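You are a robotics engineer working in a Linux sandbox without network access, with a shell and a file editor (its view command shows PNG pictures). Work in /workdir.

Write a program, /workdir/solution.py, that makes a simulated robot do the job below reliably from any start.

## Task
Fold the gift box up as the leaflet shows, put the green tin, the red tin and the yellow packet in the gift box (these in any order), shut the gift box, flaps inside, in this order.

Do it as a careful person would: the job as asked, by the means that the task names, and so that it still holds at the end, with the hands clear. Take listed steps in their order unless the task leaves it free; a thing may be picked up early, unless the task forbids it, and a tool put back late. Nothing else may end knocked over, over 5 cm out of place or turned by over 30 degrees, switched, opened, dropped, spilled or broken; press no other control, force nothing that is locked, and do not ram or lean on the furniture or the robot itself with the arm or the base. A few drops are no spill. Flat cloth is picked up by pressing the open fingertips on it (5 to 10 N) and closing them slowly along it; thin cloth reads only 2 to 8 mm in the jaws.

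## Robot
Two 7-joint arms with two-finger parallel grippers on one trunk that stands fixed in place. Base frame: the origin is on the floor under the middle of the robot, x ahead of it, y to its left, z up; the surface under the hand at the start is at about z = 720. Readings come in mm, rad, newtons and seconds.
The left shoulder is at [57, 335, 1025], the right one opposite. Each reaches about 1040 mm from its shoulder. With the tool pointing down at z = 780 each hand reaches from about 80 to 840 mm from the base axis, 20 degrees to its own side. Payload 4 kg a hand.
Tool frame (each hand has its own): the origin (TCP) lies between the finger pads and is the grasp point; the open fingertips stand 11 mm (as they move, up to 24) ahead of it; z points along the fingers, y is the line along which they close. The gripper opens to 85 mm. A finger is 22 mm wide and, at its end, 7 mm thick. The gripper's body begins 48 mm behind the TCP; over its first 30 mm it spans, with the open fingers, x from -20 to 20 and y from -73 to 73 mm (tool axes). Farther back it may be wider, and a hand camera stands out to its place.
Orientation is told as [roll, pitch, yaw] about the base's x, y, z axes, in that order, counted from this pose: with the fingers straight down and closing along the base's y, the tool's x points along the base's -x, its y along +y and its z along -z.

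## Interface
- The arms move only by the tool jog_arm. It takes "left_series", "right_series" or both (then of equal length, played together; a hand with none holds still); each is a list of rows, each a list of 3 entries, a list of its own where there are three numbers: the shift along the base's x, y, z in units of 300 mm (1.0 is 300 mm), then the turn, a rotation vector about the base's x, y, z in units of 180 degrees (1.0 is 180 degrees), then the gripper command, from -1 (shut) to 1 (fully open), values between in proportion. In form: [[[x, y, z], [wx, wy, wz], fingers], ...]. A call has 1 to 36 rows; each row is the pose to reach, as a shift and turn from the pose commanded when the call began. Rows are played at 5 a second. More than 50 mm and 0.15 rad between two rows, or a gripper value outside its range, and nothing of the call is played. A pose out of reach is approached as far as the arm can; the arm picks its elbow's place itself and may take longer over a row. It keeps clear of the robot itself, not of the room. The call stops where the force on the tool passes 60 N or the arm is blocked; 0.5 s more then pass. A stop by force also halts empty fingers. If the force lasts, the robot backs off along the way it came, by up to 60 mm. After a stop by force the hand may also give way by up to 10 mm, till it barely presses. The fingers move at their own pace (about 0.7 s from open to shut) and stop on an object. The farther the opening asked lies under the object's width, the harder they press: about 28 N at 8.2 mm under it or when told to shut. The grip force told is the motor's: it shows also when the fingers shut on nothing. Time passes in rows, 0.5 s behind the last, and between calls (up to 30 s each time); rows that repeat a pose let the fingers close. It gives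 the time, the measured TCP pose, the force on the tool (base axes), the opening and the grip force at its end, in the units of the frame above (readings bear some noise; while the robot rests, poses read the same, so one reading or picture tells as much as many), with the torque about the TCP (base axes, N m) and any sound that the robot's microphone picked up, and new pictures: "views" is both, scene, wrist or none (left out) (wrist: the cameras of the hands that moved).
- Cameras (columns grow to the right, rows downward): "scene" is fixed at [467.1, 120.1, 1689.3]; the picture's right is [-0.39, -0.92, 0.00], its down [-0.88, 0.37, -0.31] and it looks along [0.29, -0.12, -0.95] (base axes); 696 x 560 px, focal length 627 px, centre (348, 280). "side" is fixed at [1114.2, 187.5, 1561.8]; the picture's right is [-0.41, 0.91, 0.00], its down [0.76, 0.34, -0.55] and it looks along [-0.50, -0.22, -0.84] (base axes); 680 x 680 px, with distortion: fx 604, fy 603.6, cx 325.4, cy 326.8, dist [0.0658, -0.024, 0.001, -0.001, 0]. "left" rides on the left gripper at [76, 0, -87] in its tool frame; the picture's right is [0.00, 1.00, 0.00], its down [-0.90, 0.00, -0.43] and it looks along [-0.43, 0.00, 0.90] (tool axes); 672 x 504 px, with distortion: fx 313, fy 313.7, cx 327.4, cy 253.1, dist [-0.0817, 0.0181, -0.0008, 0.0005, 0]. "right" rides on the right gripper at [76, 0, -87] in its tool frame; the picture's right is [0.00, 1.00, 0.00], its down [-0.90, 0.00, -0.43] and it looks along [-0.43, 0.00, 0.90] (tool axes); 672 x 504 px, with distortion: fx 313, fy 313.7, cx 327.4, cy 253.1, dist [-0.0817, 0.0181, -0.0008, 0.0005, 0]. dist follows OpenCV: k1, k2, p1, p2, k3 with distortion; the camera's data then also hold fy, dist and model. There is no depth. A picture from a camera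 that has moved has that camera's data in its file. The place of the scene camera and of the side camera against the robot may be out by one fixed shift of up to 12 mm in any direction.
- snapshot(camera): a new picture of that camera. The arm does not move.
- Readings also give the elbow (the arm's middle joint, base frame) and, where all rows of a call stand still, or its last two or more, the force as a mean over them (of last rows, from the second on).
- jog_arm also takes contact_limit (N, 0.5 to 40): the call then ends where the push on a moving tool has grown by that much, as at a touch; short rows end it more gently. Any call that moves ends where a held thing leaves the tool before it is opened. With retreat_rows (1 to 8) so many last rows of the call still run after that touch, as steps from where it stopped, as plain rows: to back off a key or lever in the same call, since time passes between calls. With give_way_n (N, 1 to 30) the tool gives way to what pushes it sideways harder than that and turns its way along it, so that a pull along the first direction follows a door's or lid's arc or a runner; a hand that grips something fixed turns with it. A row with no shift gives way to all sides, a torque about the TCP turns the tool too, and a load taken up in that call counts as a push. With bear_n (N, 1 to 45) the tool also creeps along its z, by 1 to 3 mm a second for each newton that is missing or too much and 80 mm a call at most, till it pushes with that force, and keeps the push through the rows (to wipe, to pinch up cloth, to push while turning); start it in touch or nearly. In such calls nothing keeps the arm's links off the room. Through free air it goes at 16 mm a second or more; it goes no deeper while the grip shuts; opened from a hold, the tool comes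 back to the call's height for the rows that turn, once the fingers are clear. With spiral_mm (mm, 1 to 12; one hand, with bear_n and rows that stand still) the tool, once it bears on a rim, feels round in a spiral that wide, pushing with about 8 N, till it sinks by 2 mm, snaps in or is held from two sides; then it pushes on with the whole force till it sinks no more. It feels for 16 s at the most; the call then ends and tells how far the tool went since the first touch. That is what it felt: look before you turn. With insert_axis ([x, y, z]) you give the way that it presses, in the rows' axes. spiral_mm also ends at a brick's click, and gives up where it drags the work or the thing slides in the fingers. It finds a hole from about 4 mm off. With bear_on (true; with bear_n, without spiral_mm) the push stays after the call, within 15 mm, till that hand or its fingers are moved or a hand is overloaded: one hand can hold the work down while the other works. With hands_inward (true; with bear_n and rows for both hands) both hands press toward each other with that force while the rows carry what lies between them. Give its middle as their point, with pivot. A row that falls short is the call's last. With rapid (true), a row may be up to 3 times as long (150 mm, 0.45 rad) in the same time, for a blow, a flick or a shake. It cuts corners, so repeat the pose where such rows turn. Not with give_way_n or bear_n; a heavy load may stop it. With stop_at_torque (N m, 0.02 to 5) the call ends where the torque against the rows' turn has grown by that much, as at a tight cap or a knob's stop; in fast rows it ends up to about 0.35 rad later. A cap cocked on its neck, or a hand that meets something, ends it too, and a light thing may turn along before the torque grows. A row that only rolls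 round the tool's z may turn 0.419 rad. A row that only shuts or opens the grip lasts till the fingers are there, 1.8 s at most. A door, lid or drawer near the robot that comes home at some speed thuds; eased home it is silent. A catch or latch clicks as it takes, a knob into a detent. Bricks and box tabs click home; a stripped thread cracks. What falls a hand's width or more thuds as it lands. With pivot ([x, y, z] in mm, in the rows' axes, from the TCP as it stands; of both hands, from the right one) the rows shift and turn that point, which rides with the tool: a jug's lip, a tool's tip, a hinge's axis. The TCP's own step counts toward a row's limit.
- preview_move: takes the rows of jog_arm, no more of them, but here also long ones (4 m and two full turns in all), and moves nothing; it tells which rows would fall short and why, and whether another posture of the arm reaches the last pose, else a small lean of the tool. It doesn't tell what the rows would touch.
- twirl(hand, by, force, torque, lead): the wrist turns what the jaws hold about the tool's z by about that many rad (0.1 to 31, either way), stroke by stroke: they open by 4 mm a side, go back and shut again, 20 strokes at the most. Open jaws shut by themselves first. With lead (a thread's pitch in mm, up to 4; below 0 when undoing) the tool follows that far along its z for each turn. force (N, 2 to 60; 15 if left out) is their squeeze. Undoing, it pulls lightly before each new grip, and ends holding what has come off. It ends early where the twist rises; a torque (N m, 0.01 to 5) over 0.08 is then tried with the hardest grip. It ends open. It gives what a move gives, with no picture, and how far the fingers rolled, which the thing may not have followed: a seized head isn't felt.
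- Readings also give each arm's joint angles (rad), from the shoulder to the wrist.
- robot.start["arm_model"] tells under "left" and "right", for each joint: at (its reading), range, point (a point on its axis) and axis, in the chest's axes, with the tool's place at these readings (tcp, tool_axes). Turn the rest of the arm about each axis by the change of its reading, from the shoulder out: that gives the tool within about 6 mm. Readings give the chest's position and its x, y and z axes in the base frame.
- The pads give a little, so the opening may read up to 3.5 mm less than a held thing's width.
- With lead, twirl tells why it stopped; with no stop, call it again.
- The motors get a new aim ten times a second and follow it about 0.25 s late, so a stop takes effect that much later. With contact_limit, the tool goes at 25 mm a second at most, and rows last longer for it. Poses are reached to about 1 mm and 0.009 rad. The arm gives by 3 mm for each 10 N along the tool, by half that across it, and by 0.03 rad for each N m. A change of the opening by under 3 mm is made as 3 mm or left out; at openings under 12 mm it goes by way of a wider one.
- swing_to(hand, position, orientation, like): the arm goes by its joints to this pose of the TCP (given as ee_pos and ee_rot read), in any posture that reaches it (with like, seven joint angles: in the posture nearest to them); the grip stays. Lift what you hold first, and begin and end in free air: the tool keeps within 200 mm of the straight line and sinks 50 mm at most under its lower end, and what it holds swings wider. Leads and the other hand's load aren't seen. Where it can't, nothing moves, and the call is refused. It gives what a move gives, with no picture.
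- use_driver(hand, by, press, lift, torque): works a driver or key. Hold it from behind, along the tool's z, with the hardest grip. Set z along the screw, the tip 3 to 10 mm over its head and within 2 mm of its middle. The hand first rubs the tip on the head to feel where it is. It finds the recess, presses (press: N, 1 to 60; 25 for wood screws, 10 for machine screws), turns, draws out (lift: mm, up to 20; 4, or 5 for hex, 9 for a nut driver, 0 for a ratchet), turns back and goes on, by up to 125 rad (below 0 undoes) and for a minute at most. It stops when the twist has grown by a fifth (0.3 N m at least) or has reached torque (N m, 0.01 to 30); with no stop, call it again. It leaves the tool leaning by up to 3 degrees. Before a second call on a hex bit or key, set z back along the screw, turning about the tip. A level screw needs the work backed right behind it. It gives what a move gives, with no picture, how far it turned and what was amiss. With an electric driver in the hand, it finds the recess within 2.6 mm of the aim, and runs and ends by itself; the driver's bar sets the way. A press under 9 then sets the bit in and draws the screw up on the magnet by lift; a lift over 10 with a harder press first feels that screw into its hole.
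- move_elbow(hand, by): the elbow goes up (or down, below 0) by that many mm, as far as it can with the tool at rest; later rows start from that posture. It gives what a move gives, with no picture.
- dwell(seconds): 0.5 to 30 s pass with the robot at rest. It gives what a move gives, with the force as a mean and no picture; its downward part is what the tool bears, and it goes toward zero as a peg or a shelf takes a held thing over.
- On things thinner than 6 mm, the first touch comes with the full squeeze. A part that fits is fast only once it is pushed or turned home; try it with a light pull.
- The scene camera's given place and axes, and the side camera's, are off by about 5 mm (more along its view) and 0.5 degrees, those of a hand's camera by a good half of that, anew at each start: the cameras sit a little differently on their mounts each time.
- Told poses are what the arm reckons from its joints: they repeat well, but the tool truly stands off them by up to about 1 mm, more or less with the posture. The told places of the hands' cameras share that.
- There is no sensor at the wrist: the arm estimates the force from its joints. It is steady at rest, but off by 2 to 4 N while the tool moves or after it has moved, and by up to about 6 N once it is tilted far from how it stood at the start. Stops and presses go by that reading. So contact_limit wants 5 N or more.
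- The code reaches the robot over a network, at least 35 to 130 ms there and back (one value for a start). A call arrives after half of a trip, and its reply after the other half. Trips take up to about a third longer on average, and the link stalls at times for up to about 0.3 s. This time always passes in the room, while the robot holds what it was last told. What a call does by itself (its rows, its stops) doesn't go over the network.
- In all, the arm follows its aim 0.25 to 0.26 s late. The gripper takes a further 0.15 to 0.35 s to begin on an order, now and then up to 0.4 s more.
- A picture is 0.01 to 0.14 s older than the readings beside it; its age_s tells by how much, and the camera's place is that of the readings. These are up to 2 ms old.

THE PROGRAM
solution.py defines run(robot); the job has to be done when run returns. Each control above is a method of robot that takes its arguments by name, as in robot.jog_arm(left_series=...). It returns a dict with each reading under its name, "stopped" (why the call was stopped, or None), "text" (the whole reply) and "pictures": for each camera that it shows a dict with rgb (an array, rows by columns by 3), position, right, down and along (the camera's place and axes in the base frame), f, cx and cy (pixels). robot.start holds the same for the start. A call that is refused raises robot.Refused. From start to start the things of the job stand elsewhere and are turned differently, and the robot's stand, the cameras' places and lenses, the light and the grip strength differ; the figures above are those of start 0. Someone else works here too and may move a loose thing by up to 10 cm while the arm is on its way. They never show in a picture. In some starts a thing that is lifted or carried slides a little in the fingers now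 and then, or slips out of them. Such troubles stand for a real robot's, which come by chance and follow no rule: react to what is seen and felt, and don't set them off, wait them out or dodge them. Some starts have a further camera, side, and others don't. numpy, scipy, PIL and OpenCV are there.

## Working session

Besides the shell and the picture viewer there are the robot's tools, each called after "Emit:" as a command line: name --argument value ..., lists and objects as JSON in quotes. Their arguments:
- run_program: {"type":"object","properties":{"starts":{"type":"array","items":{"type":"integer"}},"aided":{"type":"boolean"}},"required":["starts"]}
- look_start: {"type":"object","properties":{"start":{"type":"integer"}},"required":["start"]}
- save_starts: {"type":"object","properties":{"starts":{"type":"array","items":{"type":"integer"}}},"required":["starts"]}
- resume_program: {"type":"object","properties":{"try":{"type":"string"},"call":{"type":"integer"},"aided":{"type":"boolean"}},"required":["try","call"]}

Start 0 reads:
time_s: 0.0
left_ee_pos: [468.3, 275.6, 1022.0]
left_ee_rot: [0.002, 0.0, -0.002]
left_contact_force: [0.0, 0.0, 0.0]
left_moment: [0.0, 0.0, 0.0]
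left_width: 85.1
left_grasp_force: 0.1
left_joint angles: [-0.571, 0.457, -1.045, 1.593, 0.407, 1.328, 2.613]
left_elbow: [207.8, 434.9, 1405.1]
right_ee_pos: [518.1, -163.7, 1004.1]
right_ee_rot: [0.0, -0.002, 0.0]
right_contact_force: [0.0, 0.0, 0.0]
right_moment: [0.0, 0.0, 0.0]
right_width: 85.1
right_grasp_force: 0.1
right_joint angles: [-0.072, 0.553, -0.705, 1.382, 0.36, 1.333, 2.498]
right_elbow: [276.0, -352.2, 1385.2]
chest position: [0.1, -0.0, 1025.0]
chest axes: [[1.0, 0.0, 0.0], [0.0, 1.0, 0.0], [0.0, 0.0, 1.0]]
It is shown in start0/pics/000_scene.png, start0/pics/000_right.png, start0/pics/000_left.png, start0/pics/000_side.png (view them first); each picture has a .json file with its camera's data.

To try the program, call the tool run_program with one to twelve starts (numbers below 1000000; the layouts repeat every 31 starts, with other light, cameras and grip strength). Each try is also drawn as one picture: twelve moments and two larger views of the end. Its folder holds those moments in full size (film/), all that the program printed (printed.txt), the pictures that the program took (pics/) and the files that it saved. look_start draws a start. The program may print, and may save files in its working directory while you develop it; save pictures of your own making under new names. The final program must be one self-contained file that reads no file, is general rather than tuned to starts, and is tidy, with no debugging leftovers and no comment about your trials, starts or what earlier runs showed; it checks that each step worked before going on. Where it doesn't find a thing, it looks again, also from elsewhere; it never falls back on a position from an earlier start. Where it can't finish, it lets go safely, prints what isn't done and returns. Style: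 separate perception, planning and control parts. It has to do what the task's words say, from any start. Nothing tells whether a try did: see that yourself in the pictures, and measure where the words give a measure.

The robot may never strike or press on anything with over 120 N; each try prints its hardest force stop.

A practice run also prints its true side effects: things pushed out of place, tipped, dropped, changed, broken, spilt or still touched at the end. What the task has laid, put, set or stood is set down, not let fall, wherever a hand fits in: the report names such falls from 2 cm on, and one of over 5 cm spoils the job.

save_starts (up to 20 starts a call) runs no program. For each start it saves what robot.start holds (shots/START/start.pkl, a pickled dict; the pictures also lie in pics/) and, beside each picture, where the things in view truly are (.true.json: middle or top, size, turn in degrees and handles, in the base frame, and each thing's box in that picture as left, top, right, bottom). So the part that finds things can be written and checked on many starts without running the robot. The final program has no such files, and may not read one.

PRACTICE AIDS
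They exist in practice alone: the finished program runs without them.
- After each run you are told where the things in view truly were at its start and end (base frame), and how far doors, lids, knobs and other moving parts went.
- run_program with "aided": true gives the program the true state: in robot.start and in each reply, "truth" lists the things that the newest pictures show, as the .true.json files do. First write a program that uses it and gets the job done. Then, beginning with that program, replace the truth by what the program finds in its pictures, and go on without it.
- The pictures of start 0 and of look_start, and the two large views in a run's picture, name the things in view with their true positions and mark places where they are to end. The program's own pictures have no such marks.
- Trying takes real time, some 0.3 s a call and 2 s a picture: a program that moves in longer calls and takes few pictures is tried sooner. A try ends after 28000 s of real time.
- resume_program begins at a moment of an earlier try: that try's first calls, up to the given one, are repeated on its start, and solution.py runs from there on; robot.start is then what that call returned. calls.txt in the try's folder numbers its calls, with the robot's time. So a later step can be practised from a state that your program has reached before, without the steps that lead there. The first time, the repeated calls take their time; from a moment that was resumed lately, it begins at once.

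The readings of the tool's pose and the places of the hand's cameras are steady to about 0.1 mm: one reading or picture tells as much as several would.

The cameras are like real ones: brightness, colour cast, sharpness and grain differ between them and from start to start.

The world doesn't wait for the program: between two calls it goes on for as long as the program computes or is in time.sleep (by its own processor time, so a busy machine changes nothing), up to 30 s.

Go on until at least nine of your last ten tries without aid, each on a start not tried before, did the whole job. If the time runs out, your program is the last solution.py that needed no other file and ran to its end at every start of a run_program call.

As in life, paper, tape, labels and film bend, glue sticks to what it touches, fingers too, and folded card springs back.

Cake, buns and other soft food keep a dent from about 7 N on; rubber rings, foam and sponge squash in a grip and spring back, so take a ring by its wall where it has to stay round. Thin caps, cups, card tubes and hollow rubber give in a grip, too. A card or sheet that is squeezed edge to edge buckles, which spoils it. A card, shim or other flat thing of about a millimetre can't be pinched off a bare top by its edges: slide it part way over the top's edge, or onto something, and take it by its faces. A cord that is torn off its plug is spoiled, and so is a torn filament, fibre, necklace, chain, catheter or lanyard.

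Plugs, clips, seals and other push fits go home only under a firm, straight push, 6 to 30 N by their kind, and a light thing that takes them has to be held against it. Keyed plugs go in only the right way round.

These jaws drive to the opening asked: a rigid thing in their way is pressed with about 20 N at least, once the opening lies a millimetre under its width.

```bash
cd /workdir; ls -laR . | head -50; for f in start0/pics/*.json; do echo $f; cat $f; echo; done; nproc; free -g; python3 -c "import cv2, scipy, numpy; print(cv2.__version__, scipy.__version__, numpy.__version__)"; pip list 2>/dev/null
```

```text
.:
total 16
drwxr-xr-x  4 agent agent 4096 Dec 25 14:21 .
drwxr-xr-x 22 root  root  4096 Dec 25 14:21 ..
drwxr-xr-x  2 agent agent 4096 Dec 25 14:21 pics
drwxr-xr-x  3 agent agent 4096 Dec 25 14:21 start0

./pics:
total 8
drwxr-xr-x 2 agent agent 4096 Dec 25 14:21 .
drwxr-xr-x 4 agent agent 4096 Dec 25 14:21 ..

./start0:
total 12
drwxr-xr-x 3 agent agent 4096 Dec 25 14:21 .
drwxr-xr-x 4 agent agent 4096 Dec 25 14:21 ..
drwxr-xr-x 2 agent agent 4096 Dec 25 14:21 pics

./start0/pics:
total 2088
drwxr-xr-x 2 agent agent   4096 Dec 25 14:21 .
drwxr-xr-x 3 agent agent   4096 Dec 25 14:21 ..
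-rw-r--r-- 1 agent agent    270 Jan  1  1970 000_left.json
-rw-r--r-- 1 agent agent 478255 Jan  1  1970 000_left.png
-rw-r--r-- 1 agent agent    271 Jan  1  1970 000_right.json
-rw-r--r-- 1 agent agent 404062 Jan  1  1970 000_right.png
-rw-r--r-- 1 agent agent    195 Jan  1  1970 000_scene.json
-rw-r--r-- 1 agent agent 628966 Jan  1  1970 000_scene.png
-rw-r--r-- 1 agent agent    270 Jan  1  1970 000_side.json
-rw-r--r-- 1 agent agent 594044 Jan  1  1970 000_side.png
start0/pics/000_left.json
{"position": [393.5, 274.2, 1109.4], "right": [0.0007, 1.0, 0.0027], "down": [0.903, -0.0018, 0.4296], "along": [0.4296, 0.0022, -0.903], "f": 313.0, "cx": 327.4, "cy": 253.1, "fy": 313.7, "dist": [-0.0817, 0.0181, -0.0008, 0.0005, 0], "model": "radial", "age_s": 0.054}
start0/pics/000_right.json
{"position": [440.9, -163.2, 1090.4], "right": [-0.0006, 1.0, 0.0002], "down": [0.9023, 0.0005, 0.431], "along": [0.431, 0.0005, -0.9023], "f": 313.0, "cx": 327.4, "cy": 253.1, "fy": 313.7, "dist": [-0.0817, 0.0181, -0.0008, 0.0005, 0], "model": "radial", "age_s": 0.033}
start0/pics/000_scene.json
{"position": [467.1, 120.1, 1689.3], "right": [-0.3885, -0.9214, 0.0], "down": [-0.8753, 0.3691, -0.3123], "along": [0.2878, -0.1213, -0.95], "f": 626.6, "cx": 348.0, "cy": 280.0, "age_s": 0.023}
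start0/pics/000_side.json
{"position": [1114.2, 187.5, 1561.8], "right": [-0.4073, 0.9133, 0.0], "down": [0.763, 0.3403, -0.5496], "along": [-0.502, -0.2239, -0.8354], "f": 604.0, "cx": 325.4, "cy": 326.8, "fy": 603.6, "dist": [0.0658, -0.024, 0.001, -0.001, 0], "model": "radial", "age_s": 0.03}
2
               total        used        free      shared  buff/cache   available
Mem:               3           0           3           0           0           3
Swap:              0           0           0
4.12.0 1.16.1 2.3.5
```

View /workdir/start0/pics/000_scene.png

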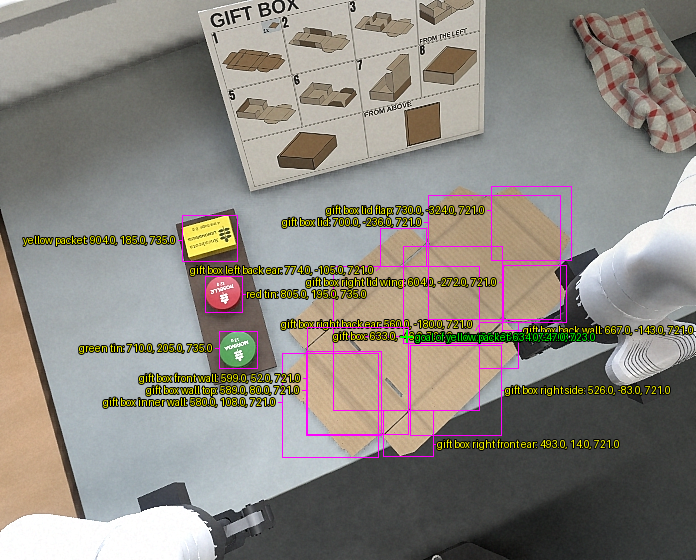

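View /workdir/start0/pics/000_side.png

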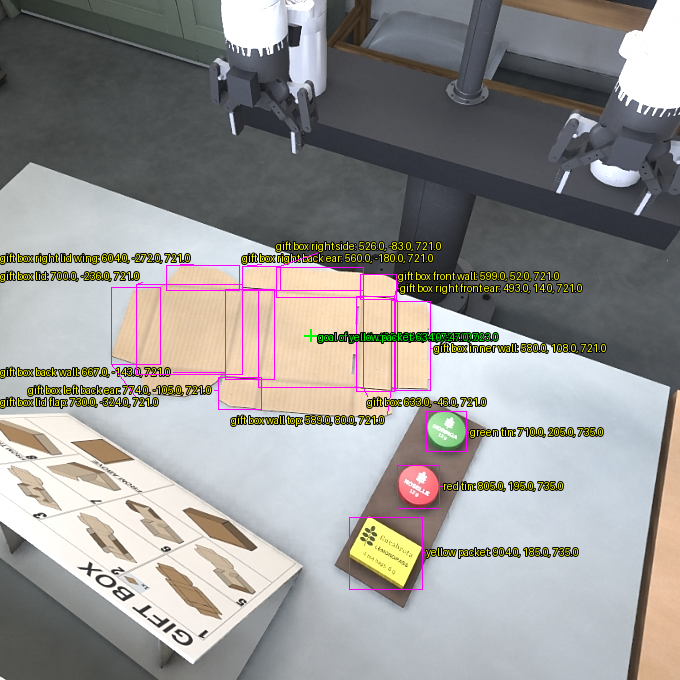

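View /workdir/start0/pics/000_left.png

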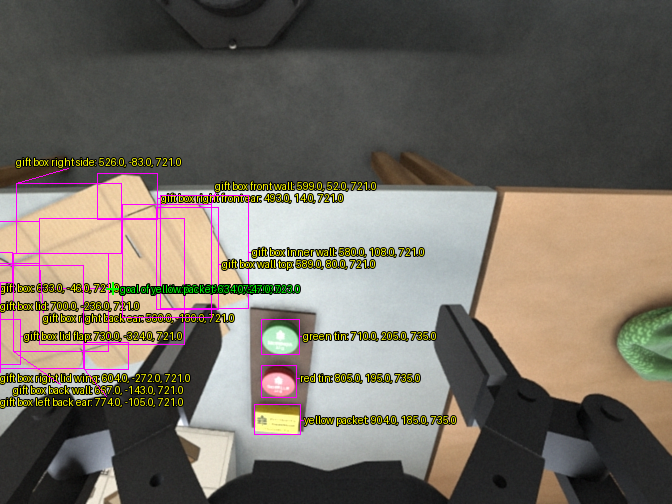

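View /workdir/start0/pics/000_right.png

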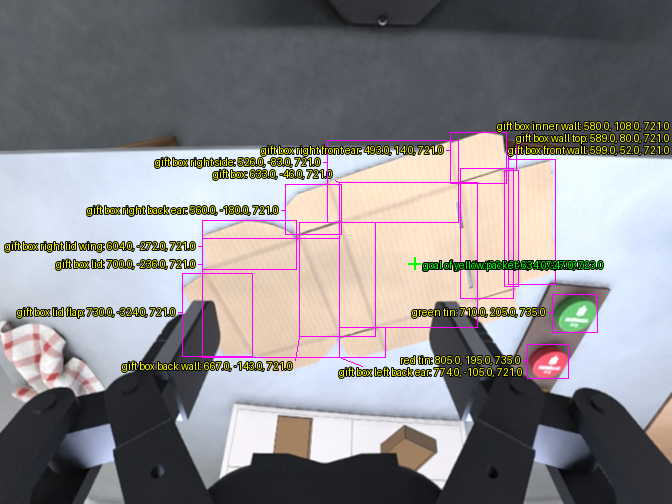

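Emit:
save_starts --starts '[0,1,2,3,4,5,6,7,8,9,10,11,12,13,14,15,16,17,18,19]'

```text
shots/0: start.pkl, pics/000_scene.true.json, pics/000_right.true.json, pics/000_left.true.json, pics/000_side.true.json
shots/1: start.pkl, pics/000_scene.true.json, pics/000_right.true.json, pics/000_left.true.json, pics/000_side.true.json
shots/2: start.pkl, pics/000_scene.true.json, pics/000_right.true.json, pics/000_left.true.json, pics/000_side.true.json
shots/3: start.pkl, pics/000_scene.true.json, pics/000_right.true.json, pics/000_left.true.json, pics/000_side.true.json
shots/4: start.pkl, pics/000_scene.true.json, pics/000_right.true.json, pics/000_left.true.json, pics/000_side.true.json
shots/5: start.pkl, pics/000_scene.true.json, pics/000_right.true.json, pics/000_left.true.json, pics/000_side.true.json
shots/6: start.pkl, pics/000_scene.true.json, pics/000_right.true.json, pics/000_left.true.json, pics/000_side.true.json
shots/7: start.pkl, pics/000_scene.true.json, pics/000_right.true.json, pics/000_left.true.json, pics/000_side.true.json
shots/8: start.pkl, pics/000_scene.true.json, pics/000_right.true.json, pics/000_left.true.json, pics/000_side.true.json
shots/9: start.pkl, pics/000_scene.true.json, pics/000_right.true.json, pics/000_left.true.json, pics/000_side.true.json
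shots/10: start.pkl, pics/000_scene.true.json, pics/000_right.true.json, pics/000_left.true.json, pics/000_side.true.json
shots/11: start.pkl, pics/000_scene.true.json, pics/000_right.true.json, pics/000_left.true.json, pics/000_side.true.json
shots/12: start.pkl, pics/000_scene.true.json, pics/000_right.true.json, pics/000_left.true.json, pics/000_side.true.json
shots/13: start.pkl, pics/000_scene.true.json, pics/000_right.true.json, pics/000_left.true.json, pics/000_side.true.json
shots/14: start.pkl, pics/000_scene.true.json, pics/000_right.true.json, pics/000_left.true.json, pics/000_side.true.json
shots/15: start.pkl, pics/000_scene.true.json, pics/000_right.true.json, pics/000_left.true.json, pics/000_side.true.json
shots/16: start.pkl, pics/000_scene.true.json, pics/000_right.true.json, pics/000_left.true.json, pics/000_side.true.json
shots/17: start.pkl, pics/000_scene.true.json, pics/000_right.true.json, pics/000_left.true.json, pics/000_side.true.json
shots/18: start.pkl, pics/000_scene.true.json, pics/000_right.true.json, pics/000_left.true.json, pics/000_side.true.json
shots/19: start.pkl, pics/000_scene.true.json, pics/000_right.true.json, pics/000_left.true.json, pics/000_side.true.json
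```

Emit:
save_starts --starts '[20,21,22,23,24,25,26,27,28,29,30]'

```text
shots/20: start.pkl, pics/000_scene.true.json, pics/000_right.true.json, pics/000_left.true.json, pics/000_side.true.json
shots/21: start.pkl, pics/000_scene.true.json, pics/000_right.true.json, pics/000_left.true.json, pics/000_side.true.json
shots/22: start.pkl, pics/000_scene.true.json, pics/000_right.true.json, pics/000_left.true.json, pics/000_side.true.json
shots/23: start.pkl, pics/000_scene.true.json, pics/000_right.true.json, pics/000_left.true.json, pics/000_side.true.json
shots/24: start.pkl, pics/000_scene.true.json, pics/000_right.true.json, pics/000_left.true.json, pics/000_side.true.json
shots/25: start.pkl, pics/000_scene.true.json, pics/000_right.true.json, pics/000_left.true.json, pics/000_side.true.json
shots/26: start.pkl, pics/000_scene.true.json, pics/000_right.true.json, pics/000_left.true.json, pics/000_side.true.json
shots/27: start.pkl, pics/000_scene.true.json, pics/000_right.true.json, pics/000_left.true.json, pics/000_side.true.json
shots/28: start.pkl, pics/000_scene.true.json, pics/000_right.true.json, pics/000_left.true.json, pics/000_side.true.json
shots/29: start.pkl, pics/000_scene.true.json, pics/000_right.true.json, pics/000_left.true.json, pics/000_side.true.json
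shots/30: start.pkl, pics/000_scene.true.json, pics/000_right.true.json, pics/000_left.true.json, pics/000_side.true.json
```

```bash
cd /workdir; ls shots/0 shots/0/pics; python3 -c "
import json,pickle
d=json.load(open('shots/0/pics/000_scene.true.json'))
for x in d if isinstance(d,list) else d.items(): print(x)
s=pickle.load(open('shots/0/start.pkl','rb'))
for k,v in s.items():
    if k!='pictures': print(k, v)
print({k:(list(v.keys()), v['rgb'].shape) for k,v in s['pictures'].items()})
"
```

```text
shots/0:
pics
start.pkl

shots/0/pics:
000_left.json
000_left.png
000_left.true.json
000_right.json
000_right.png
000_right.true.json
000_scene.json
000_scene.png
000_scene.true.json
000_side.json
000_side.png
000_side.true.json
('time_s', 0.0)
('things', [{'name': 'gift box', 'centre': [633.0, -46.0, 721.0], 'size': [173.0, 153.0, 3.0], 'yaw': -161.0, 'tilt': 0, 'foot_top_z': [720.0, 723.0], 'box': [333, 266, 479, 410]}, {'name': 'green tin', 'centre': [710.0, 205.0, 735.0], 'size': [56.0, 56.0, 18.0], 'yaw': 84.0, 'tilt': 0, 'foot_top_z': [726.0, 744.0], 'box': [219, 331, 257, 368]}, {'name': 'gift box inside', 'top': [634.0, -47.0, 723.0], 'size': [146.0, 116.0], 'yaw': -161.0}, {'name': 'red tin', 'centre': [805.0, 195.0, 735.0], 'size': [56.0, 56.0, 18.0], 'yaw': 84.0, 'tilt': 0, 'foot_top_z': [726.0, 744.0], 'box': [205, 276, 242, 312]}, {'name': 'yellow packet', 'centre': [904.0, 185.0, 735.0], 'size': [78.0, 54.0, 18.0], 'yaw': 84.0, 'tilt': 0, 'foot_top_z': [726.0, 744.0], 'box': [182, 215, 237, 261]}, {'name': 'gift box right back ear', 'centre': [560.0, -180.0, 721.0], 'handles': [[572.0, -200.0, 721.0]], 'moves': 'turns', 'axis': [-0.94, -0.33, 0.0], 'pivot': [550.0, -152.0, 721.0], 'now': 0.0, 'shut_open': [90.0, 0.0], 'box': [479, 322, 518, 368]}, {'name':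 'gift box right side', 'centre': [526.0, -83.0, 721.0], 'moves': 'turns', 'axis': [-0.33, 0.94, 0.0], 'pivot': [552.0, -74.0, 721.0], 'now': -0.0, 'shut_open': [90.0, 0.0], 'box': [410, 345, 501, 435]}, {'name': 'gift box right lid wing', 'centre': [604.0, -272.0, 721.0], 'handles': [[592.0, -290.0, 721.0]], 'moves': 'turns', 'axis': [-0.33, 0.94, 0.0], 'pivot': [622.0, -263.0, 721.0], 'now': 0.0, 'shut_open': [90.0, 0.0], 'box': [503, 265, 566, 322]}, {'name': 'gift box back wall', 'centre': [667.0, -143.0, 721.0], 'moves': 'turns', 'axis': [-0.94, -0.33, 0.0], 'pivot': [659.0, -118.0, 721.0], 'now': -0.0, 'shut_open': [90.0, 0.0], 'box': [403, 246, 502, 343]}, {'name': 'gift box right front ear', 'centre': [493.0, 14.0, 721.0], 'handles': [[489.0, 37.0, 721.0]], 'moves': 'turns', 'axis': [0.94, 0.33, 0.0], 'pivot': [502.0, -14.0, 721.0], 'now': -0.0, 'shut_open': [90.0, 0.0], 'box': [383, 410, 433, 456]}, {'name': 'gift box lid', 'centre': [700.0, -236.0, 721.0], 'moves': 'turns', 'axis': [-0.94, -0.33, 0.0], 'pivot': [676.0, -168.0, 721.0], 'now': 0.0, 'shut_open': [90.0, 0.0], 'box': [428, 195, 560, 319]}, {'name': 'gift box inner wall', 'centre': [580.0, 108.0, 721.0], 'handles': [[574.0, 125.0, 721.0]], 'moves': 'turns', 'axis': [0.94, 0.33, 0.0], 'pivot': [588.0, 83.0, 721.0], 'now': -0.0, 'shut_open': [90.0, 0.0], 'box': [282, 353, 378, 457]}, {'name': 'gift box front wall', 'centre': [599.0, 52.0, 721.0], 'moves': 'turns', 'axis': [0.94, 0.33, 0.0], 'pivot': [608.0, 27.0, 721.0], 'now': -0.0, 'shut_open': [90.0, 0.0], 'box': [307, 327, 408, 434]}, {'name': 'gift box wall top', 'centre': [589.0, 80.0, 721.0], 'moves': 'turns', 'axis': [0.94, 0.33, 0.0], 'pivot': [591.0, 77.0, 721.0], 'now': -0.0, 'shut_open': [90.0, 0.0], 'box': [306, 351, 381, 435]}, {'name': 'gift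 box left back ear', 'centre': [774.0, -105.0, 721.0], 'handles': [[771.0, -130.0, 721.0]], 'moves': 'turns', 'axis': [-0.94, -0.33, 0.0], 'pivot': [765.0, -77.0, 721.0], 'now': 0.0, 'shut_open': [90.0, 0.0], 'box': [380, 228, 426, 266]}, {'name': 'gift box lid flap', 'centre': [730.0, -324.0, 721.0], 'handles': [[735.0, -338.0, 721.0]], 'moves': 'turns', 'axis': [-0.94, -0.33, 0.0], 'pivot': [723.0, -303.0, 721.0], 'now': 0.0, 'shut_open': [90.0, 0.0], 'box': [491, 186, 571, 260]}])
stopped None
text time_s: 0.0
left_ee_pos: [468.3, 275.6, 1022.0]
left_ee_rot: [0.002, 0.0, -0.002]
left_contact_force: [0.0, 0.0, 0.0]
left_moment: [0.0, 0.0, 0.0]
left_width: 85.1
left_grasp_force: 0.1
left_joint angles: [-0.571, 0.457, -1.045, 1.593, 0.407, 1.328, 2.613]
left_elbow: [207.8, 434.9, 1405.1]
right_ee_pos: [518.1, -163.7, 1004.1]
right_ee_rot: [0.0, -0.002, 0.0]
right_contact_force: [0.0, 0.0, 0.0]
right_moment: [0.0, 0.0, 0.0]
right_width: 85.1
right_grasp_force: 0.1
right_joint angles: [-0.072, 0.553, -0.705, 1.382, 0.36, 1.333, 2.498]
right_elbow: [276.0, -352.2, 1385.2]
chest position: [0.1, -0.0, 1025.0]
chest axes: [[1.0, 0.0, 0.0], [0.0, 1.0, 0.0], [0.0, 0.0, 1.0]]
time_s 0.0
left_ee_pos [468.3, 275.6, 1022.0]
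left_ee_rot [0.002, 0.0, -0.002]
left_contact_force [0.0, 0.0, 0.0]
left_moment [0.0, 0.0, 0.0]
left_width 85.1
left_grasp_force 0.1
left_joint angles [-0.571, 0.457, -1.045, 1.593, 0.407, 1.328, 2.613]
left_elbow [207.8, 434.9, 1405.1]
right_ee_pos [518.1, -163.7, 1004.1]
right_ee_rot [0.0, -0.002, 0.0]
right_contact_force [0.0, 0.0, 0.0]
right_moment [0.0, 0.0, 0.0]
right_width 85.1
right_grasp_force 0.1
right_joint angles [-0.072, 0.553, -0.705, 1.382, 0.36, 1.333, 2.498]
right_elbow [276.0, -352.2, 1385.2]
chest position [0.1, -0.0, 1025.0]
chest axes [[1.0, 0.0, 0.0], [0.0, 1.0, 0.0], [0.0, 0.0, 1.0]]
arm_model {'left': {'at': [-0.5702, 0.45728, -1.0458, 1.59279, 0.40649, 1.32837, 2.61223], 'range': [[-3.05433, 3.05433], [-2.19911, 2.19911], [-3.05433, 3.05433], [0.03491, 2.53073], [-3.05433, 3.05433], [-2.04204, 2.04204], [-3.05433, 3.05433]], 'point': [[60.0, 330.0, -128.4], [57.1, 334.5, 0.0], [131.8, 390.0, 188.8], [207.6, 434.8, 380.0], [379.7, 327.2, 332.2], [468.3, 275.0, 306.7], [468.2, 275.3, 139.2]], 'axis': [[0.0, 0.0, -1.0], [-0.5399, 0.8418, 0.0], [0.3716, 0.2383, 0.8973], [0.383, 0.8411, -0.382], [0.8373, -0.4907, -0.241], [0.506, 0.8625, 0.0019], [0.0001, 0.0022, -1.0]], 'slides': [False, False, False, False, False, False, False], 'tcp': [468.2, 275.6, -2.8], 'tool_axes': [[-1.0, 0.0012, -0.0001], [0.0012, 1.0, 0.0022], [0.0001, 0.0022, -1.0]]}, 'right': {'at': [-0.07069, 0.55292, -0.70511, 1.38265, 0.35901, 1.33343, 2.49809], 'range': [[-3.05433, 3.05433], [-2.19911, 2.19911], [-3.05433, 3.05433], [0.03491, 2.53073], [-3.05433, 3.05433], [-2.04204, 2.04204], [-3.05433, 3.05433]], 'point': [[60.0, -330.0, -128.4], [59.6, -335.4, 0.0], [169.4, -349.5, 179.0], [276.4, -352.3, 360.2], [435.4, -225.6, 313.7], [517.7, -163.7, 289.0], [517.9, -163.6, 121.5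]], 'axis': [[0.0, 0.0, 1.0], [0.0707, 0.9975, 0.0], [-0.5238, 0.0371, -0.851], [-0.4964, 0.7986, 0.3404], [-0.778, -0.5832, 0.2337], [-0.6, 0.8, -0.0013], [-0.002, 0.0002, 1.0]], 'slides': [False, False, False, False, False, False, False], 'tcp': [518.2, -163.6, -20.5], 'tool_axes': [[-1.0, 0.0001, -0.002], [0.0001, 1.0, -0.0002], [0.002, -0.0002, -1.0]]}}
{'scene': (['position', 'right', 'down', 'along', 'f', 'cx', 'cy', 'age_s', 'rgb'], (560, 696, 3)), 'right': (['position', 'right', 'down', 'along', 'f', 'cx', 'cy', 'fy', 'dist', 'model', 'age_s', 'rgb'], (504, 672, 3)), 'left': (['position', 'right', 'down', 'along', 'f', 'cx', 'cy', 'fy', 'dist', 'model', 'age_s', 'rgb'], (504, 672, 3)), 'side': (['position', 'right', 'down', 'along', 'f', 'cx', 'cy', 'fy', 'dist', 'model', 'age_s', 'rgb'], (680, 680, 3))}
```

```bash
cd /workdir; mkdir -p dev; cat > dev/sheet.py <<'E'
import sys,cv2,numpy as np
def sheet(paths,out,cols=4,w=480,labels=None):
    ims=[]
    for i,p in enumerate(paths):
        im=cv2.imread(p) if isinstance(p,str) else p
        h=int(im.shape[0]*w/im.shape[1]); im=cv2.resize(im,(w,h),interpolation=cv2.INTER_AREA)
        if labels: cv2.putText(im,str(labels[i]),(5,20),0,0.7,(0,0,255),2)
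        ims.append(im)
    H=max(i.shape[0] for i in ims)
    rows=(len(ims)+cols-1)//cols
    S=np.zeros((rows*H,cols*w,3),np.uint8)
    for i,im in enumerate(ims):
        S[(i//cols)*H:(i//cols)*H+im.shape[0],(i%cols)*w:(i%cols+1)*w]=im
    cv2.imwrite(out,S)
E
python3 -c "
import sys; sys.path.insert(0,'dev')
from sheet import *
sheet([f'shots/{i}/pics/000_scene.png' for i in range(16)],'dev/a.png',labels=list(range(16)))
sheet([f'shots/{i}/pics/000_scene.png' for i in range(16,31)],'dev/b.png',labels=list(range(16,31)))
im=cv2.imread('shots/0/pics/000_scene.png')[0:200,190:500]
cv2.imwrite('dev/c.png',cv2.resize(im,None,fx=4,fy=4,interpolation=cv2.INTER_CUBIC))
"
python3 -c "
import json
for i in range(31):
    d={}
    for c in ['scene','side','left','right']:
        for t in json.load(open(f'shots/{i}/pics/000_{c}.true.json'))['things']: d[t['name']]=t
    b=d['gift box']; print(i,b['centre'],b['size'],b['yaw'],d['gift box inside']['size'],[(k,v['centre'],v['size'],v['yaw']) for k,v in d.items() if not k.startswith('gift')])
"
```

```text
0 [633.0, -46.0, 721.0] [173.0, 153.0, 3.0] -161.0 [146.0, 116.0] [('green tin', [710.0, 205.0, 735.0], [56.0, 56.0, 18.0], 84.0), ('red tin', [805.0, 195.0, 735.0], [56.0, 56.0, 18.0], 84.0), ('yellow packet', [904.0, 185.0, 735.0], [78.0, 54.0, 18.0], 84.0)]
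1 [611.0, -227.0, 721.0] [173.0, 153.0, 3.0] -167.0 [146.0, 116.0] [('green tin', [767.0, 274.0, 735.0], [56.0, 56.0, 18.0], -20.0), ('red tin', [735.0, 185.0, 735.0], [56.0, 56.0, 18.0], -20.0), ('yellow packet', [702.0, 91.0, 735.0], [78.0, 54.0, 18.0], -20.0), ('narrow parts board', [733.0, 180.0, 723.0], [100.0, 280.0, 6.0], -20.0)]
2 [614.0, -198.0, 721.0] [173.0, 153.0, 3.0] -166.0 [146.0, 116.0] [('green tin', [746.0, 126.0, 735.0], [56.0, 56.0, 18.0], -79.0), ('red tin', [653.0, 107.0, 735.0], [56.0, 56.0, 18.0], -79.0), ('yellow packet', [555.0, 88.0, 735.0], [78.0, 54.0, 18.0], -79.0), ('narrow parts board', [648.0, 106.0, 723.0], [100.0, 280.0, 6.0], -79.0)]
3 [607.0, 6.0, 721.0] [173.0, 153.0, 3.0] -167.0 [146.0, 116.0] [('green tin', [852.0, 326.0, 735.0], [56.0, 56.0, 18.0], -74.0), ('red tin', [761.0, 300.0, 735.0], [56.0, 56.0, 18.0], -74.0), ('yellow packet', [665.0, 272.0, 735.0], [78.0, 54.0, 18.0], -74.0)]
4 [565.0, -190.0, 721.0] [173.0, 153.0, 3.0] 180.0 [146.0, 116.0] [('green tin', [533.0, 195.0, 735.0], [56.0, 56.0, 18.0], 54.0), ('red tin', [610.0, 140.0, 735.0], [56.0, 56.0, 18.0], 54.0), ('yellow packet', [691.0, 81.0, 735.0], [78.0, 54.0, 18.0], 54.0), ('narrow parts board', [614.0, 137.0, 723.0], [100.0, 280.0, 6.0], 54.0)]
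5 [664.0, -76.0, 721.0] [173.0, 153.0, 3.0] 144.0 [146.0, 116.0] [('green tin', [773.0, 210.0, 735.0], [56.0, 56.0, 18.0], -84.0), ('red tin', [679.0, 200.0, 735.0], [56.0, 56.0, 18.0], -84.0), ('yellow packet', [579.0, 189.0, 735.0], [78.0, 54.0, 18.0], -84.0), ('narrow parts board', [674.0, 199.0, 723.0], [100.0, 280.0, 6.0], -84.0)]
6 [502.0, -182.0, 721.0] [173.0, 153.0, 3.0] 175.0 [146.0, 116.0] [('green tin', [671.0, 138.0, 735.0], [56.0, 56.0, 18.0], -73.0), ('red tin', [581.0, 110.0, 735.0], [56.0, 56.0, 18.0], -73.0), ('yellow packet', [485.0, 81.0, 735.0], [78.0, 54.0, 18.0], -73.0), ('narrow parts board', [576.0, 109.0, 723.0], [100.0, 280.0, 6.0], -73.0)]
7 [609.0, -257.0, 721.0] [173.0, 153.0, 3.0] -156.0 [146.0, 116.0] [('green tin', [539.0, 143.0, 735.0], [56.0, 56.0, 18.0], 73.0), ('red tin', [630.0, 116.0, 735.0], [56.0, 56.0, 18.0], 73.0), ('yellow packet', [726.0, 87.0, 735.0], [78.0, 54.0, 18.0], 73.0), ('narrow parts board', [635.0, 114.0, 723.0], [100.0, 280.0, 6.0], 73.0)]
8 [501.0, -244.0, 721.0] [173.0, 153.0, 3.0] -179.0 [146.0, 116.0] [('green tin', [465.0, 135.0, 735.0], [56.0, 56.0, 18.0], 63.0), ('red tin', [550.0, 91.0, 735.0], [56.0, 56.0, 18.0], 63.0), ('yellow packet', [639.0, 45.0, 735.0], [78.0, 54.0, 18.0], 63.0), ('narrow parts board', [554.0, 89.0, 723.0], [100.0, 280.0, 6.0], 63.0)]
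9 [556.0, -78.0, 721.0] [173.0, 153.0, 3.0] -148.0 [146.0, 116.0] [('green tin', [776.0, 227.0, 735.0], [56.0, 56.0, 18.0], -127.0), ('red tin', [700.0, 285.0, 735.0], [56.0, 56.0, 18.0], -127.0), ('yellow packet', [620.0, 345.0, 735.0], [78.0, 54.0, 18.0], -127.0), ('narrow parts board', [696.0, 288.0, 723.0], [100.0, 280.0, 6.0], -127.0)]
10 [636.0, -271.0, 721.0] [173.0, 153.0, 3.0] 142.0 [146.0, 116.0] [('green tin', [773.0, 86.0, 735.0], [56.0, 56.0, 18.0], -92.0), ('red tin', [678.0, 89.0, 735.0], [56.0, 56.0, 18.0], -92.0), ('yellow packet', [578.0, 93.0, 735.0], [78.0, 54.0, 18.0], -92.0)]
11 [610.0, -30.0, 721.0] [173.0, 153.0, 3.0] 150.0 [146.0, 116.0] [('green tin', [581.0, 243.0, 735.0], [56.0, 56.0, 18.0], 92.0), ('red tin', [676.0, 246.0, 735.0], [56.0, 56.0, 18.0], 92.0), ('yellow packet', [776.0, 251.0, 735.0], [78.0, 54.0, 18.0], 92.0), ('narrow parts board', [681.0, 247.0, 723.0], [100.0, 280.0, 6.0], 92.0)]
12 [593.0, -228.0, 721.0] [173.0, 153.0, 3.0] 165.0 [146.0, 116.0] [('green tin', [837.0, 119.0, 735.0], [56.0, 56.0, 18.0], -83.0), ('red tin', [743.0, 107.0, 735.0], [56.0, 56.0, 18.0], -83.0), ('yellow packet', [644.0, 95.0, 735.0], [78.0, 54.0, 18.0], -83.0)]
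13 [626.0, -162.0, 721.0] [173.0, 153.0, 3.0] 179.0 [146.0, 116.0] [('green tin', [716.0, 78.0, 735.0], [56.0, 56.0, 18.0], -97.0), ('red tin', [622.0, 89.0, 735.0], [56.0, 56.0, 18.0], -97.0), ('yellow packet', [522.0, 101.0, 735.0], [78.0, 54.0, 18.0], -97.0), ('narrow parts board', [617.0, 90.0, 723.0], [100.0, 280.0, 6.0], -97.0)]
14 [603.0, -38.0, 721.0] [173.0, 153.0, 3.0] 179.0 [146.0, 116.0] [('green tin', [857.0, 224.0, 735.0], [56.0, 56.0, 18.0], -103.0), ('red tin', [764.0, 246.0, 735.0], [56.0, 56.0, 18.0], -103.0), ('yellow packet', [667.0, 269.0, 735.0], [78.0, 54.0, 18.0], -103.0)]
15 [590.0, -144.0, 721.0] [173.0, 153.0, 3.0] -153.0 [146.0, 116.0] [('green tin', [794.0, 195.0, 735.0], [56.0, 56.0, 18.0], -72.0), ('red tin', [704.0, 165.0, 735.0], [56.0, 56.0, 18.0], -72.0), ('yellow packet', [609.0, 134.0, 735.0], [78.0, 54.0, 18.0], -72.0), ('narrow parts board', [699.0, 163.0, 723.0], [100.0, 280.0, 6.0], -72.0)]
16 [638.0, -196.0, 721.0] [173.0, 153.0, 3.0] 157.0 [146.0, 116.0] [('green tin', [792.0, 77.0, 735.0], [56.0, 56.0, 18.0], -126.0), ('red tin', [715.0, 133.0, 735.0], [56.0, 56.0, 18.0], -126.0), ('yellow packet', [634.0, 192.0, 735.0], [78.0, 54.0, 18.0], -126.0), ('narrow parts board', [711.0, 136.0, 723.0], [100.0, 280.0, 6.0], -126.0)]
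17 [641.0, -48.0, 721.0] [173.0, 153.0, 3.0] 149.0 [146.0, 116.0] [('green tin', [718.0, 247.0, 735.0], [56.0, 56.0, 18.0], -81.0), ('red tin', [624.0, 232.0, 735.0], [56.0, 56.0, 18.0], -81.0), ('yellow packet', [525.0, 217.0, 735.0], [78.0, 54.0, 18.0], -81.0), ('narrow parts board', [619.0, 232.0, 723.0], [100.0, 280.0, 6.0], -81.0)]
18 [564.0, -159.0, 721.0] [173.0, 153.0, 3.0] 174.0 [146.0, 116.0] [('green tin', [755.0, 111.0, 735.0], [56.0, 56.0, 18.0], -110.0), ('red tin', [666.0, 143.0, 735.0], [56.0, 56.0, 18.0], -110.0), ('yellow packet', [572.0, 177.0, 735.0], [78.0, 54.0, 18.0], -110.0), ('narrow parts board', [661.0, 145.0, 723.0], [100.0, 280.0, 6.0], -110.0)]
19 [572.0, -220.0, 721.0] [173.0, 153.0, 3.0] -171.0 [146.0, 116.0] [('green tin', [598.0, 138.0, 735.0], [56.0, 56.0, 18.0], 87.0), ('red tin', [693.0, 134.0, 735.0], [56.0, 56.0, 18.0], 87.0), ('yellow packet', [793.0, 129.0, 735.0], [78.0, 54.0, 18.0], 87.0), ('narrow parts board', [698.0, 134.0, 723.0], [100.0, 280.0, 6.0], 87.0)]
20 [595.0, -168.0, 721.0] [173.0, 153.0, 3.0] -174.0 [146.0, 116.0] [('green tin', [486.0, 196.0, 735.0], [56.0, 56.0, 18.0], 88.0), ('red tin', [581.0, 193.0, 735.0], [56.0, 56.0, 18.0], 88.0), ('yellow packet', [681.0, 190.0, 735.0], [78.0, 54.0, 18.0], 88.0), ('narrow parts board', [586.0, 193.0, 723.0], [100.0, 280.0, 6.0], 88.0)]
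21 [614.0, 11.0, 721.0] [173.0, 153.0, 3.0] -159.0 [146.0, 116.0] [('green tin', [520.0, 296.0, 735.0], [56.0, 56.0, 18.0], 80.0), ('red tin', [613.0, 281.0, 735.0], [56.0, 56.0, 18.0], 80.0), ('yellow packet', [712.0, 264.0, 735.0], [78.0, 54.0, 18.0], 80.0)]
22 [664.0, -268.0, 721.0] [173.0, 153.0, 3.0] 163.0 [146.0, 116.0] [('green tin', [795.0, 42.0, 735.0], [56.0, 56.0, 18.0], -88.0), ('red tin', [700.0, 38.0, 735.0], [56.0, 56.0, 18.0], -88.0), ('yellow packet', [600.0, 35.0, 735.0], [78.0, 54.0, 18.0], -88.0), ('narrow parts board', [695.0, 38.0, 723.0], [100.0, 280.0, 6.0], -88.0)]
23 [624.0, -63.0, 721.0] [173.0, 153.0, 3.0] -165.0 [146.0, 116.0] [('green tin', [777.0, 235.0, 735.0], [56.0, 56.0, 18.0], -96.0), ('red tin', [683.0, 245.0, 735.0], [56.0, 56.0, 18.0], -96.0), ('yellow packet', [584.0, 257.0, 735.0], [78.0, 54.0, 18.0], -96.0), ('narrow parts board', [678.0, 246.0, 723.0], [100.0, 280.0, 6.0], -96.0)]
24 [555.0, -235.0, 721.0] [173.0, 153.0, 3.0] 152.0 [146.0, 116.0] [('green tin', [538.0, 61.0, 735.0], [56.0, 56.0, 18.0], 96.0), ('red tin', [633.0, 72.0, 735.0], [56.0, 56.0, 18.0], 96.0), ('yellow packet', [732.0, 83.0, 735.0], [78.0, 54.0, 18.0], 96.0), ('narrow parts board', [638.0, 72.0, 723.0], [100.0, 280.0, 6.0], 96.0)]
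25 [652.0, -148.0, 721.0] [173.0, 153.0, 3.0] 156.0 [146.0, 116.0] [('green tin', [602.0, 118.0, 735.0], [56.0, 56.0, 18.0], 170.0), ('red tin', [619.0, 211.0, 735.0], [56.0, 56.0, 18.0], 170.0), ('yellow packet', [637.0, 310.0, 735.0], [78.0, 54.0, 18.0], 170.0), ('narrow parts board', [620.0, 216.0, 723.0], [100.0, 280.0, 6.0], 170.0)]
26 [486.0, -71.0, 721.0] [173.0, 153.0, 3.0] 175.0 [146.0, 116.0] [('green tin', [678.0, 298.0, 735.0], [56.0, 56.0, 18.0], -55.0), ('red tin', [600.0, 244.0, 735.0], [56.0, 56.0, 18.0], -55.0), ('yellow packet', [518.0, 187.0, 735.0], [78.0, 54.0, 18.0], -55.0), ('narrow parts board', [596.0, 241.0, 723.0], [100.0, 280.0, 6.0], -55.0)]
27 [545.0, -75.0, 721.0] [173.0, 153.0, 3.0] 169.0 [146.0, 116.0] [('green tin', [609.0, 232.0, 735.0], [56.0, 56.0, 18.0], 68.0), ('red tin', [697.0, 196.0, 735.0], [56.0, 56.0, 18.0], 68.0), ('yellow packet', [789.0, 158.0, 735.0], [78.0, 54.0, 18.0], 68.0), ('narrow parts board', [702.0, 194.0, 723.0], [100.0, 280.0, 6.0], 68.0)]
28 [648.0, -274.0, 721.0] [173.0, 153.0, 3.0] -178.0 [146.0, 116.0] [('green tin', [549.0, 144.0, 735.0], [56.0, 56.0, 18.0], 86.0), ('red tin', [644.0, 137.0, 735.0], [56.0, 56.0, 18.0], 86.0), ('yellow packet', [744.0, 129.0, 735.0], [78.0, 54.0, 18.0], 86.0), ('narrow parts board', [649.0, 137.0, 723.0], [100.0, 280.0, 6.0], 86.0)]
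29 [653.0, -85.0, 721.0] [173.0, 153.0, 3.0] 177.0 [146.0, 116.0] [('green tin', [717.0, 206.0, 735.0], [56.0, 56.0, 18.0], 81.0), ('red tin', [811.0, 191.0, 735.0], [56.0, 56.0, 18.0], 81.0), ('yellow packet', [909.0, 175.0, 735.0], [78.0, 54.0, 18.0], 81.0)]
30 [586.0, -176.0, 721.0] [173.0, 153.0, 3.0] -177.0 [146.0, 116.0] [('green tin', [708.0, 129.0, 735.0], [56.0, 56.0, 18.0], -101.0), ('red tin', [615.0, 147.0, 735.0], [56.0, 56.0, 18.0], -101.0), ('yellow packet', [517.0, 167.0, 735.0], [78.0, 54.0, 18.0], -101.0)]
```

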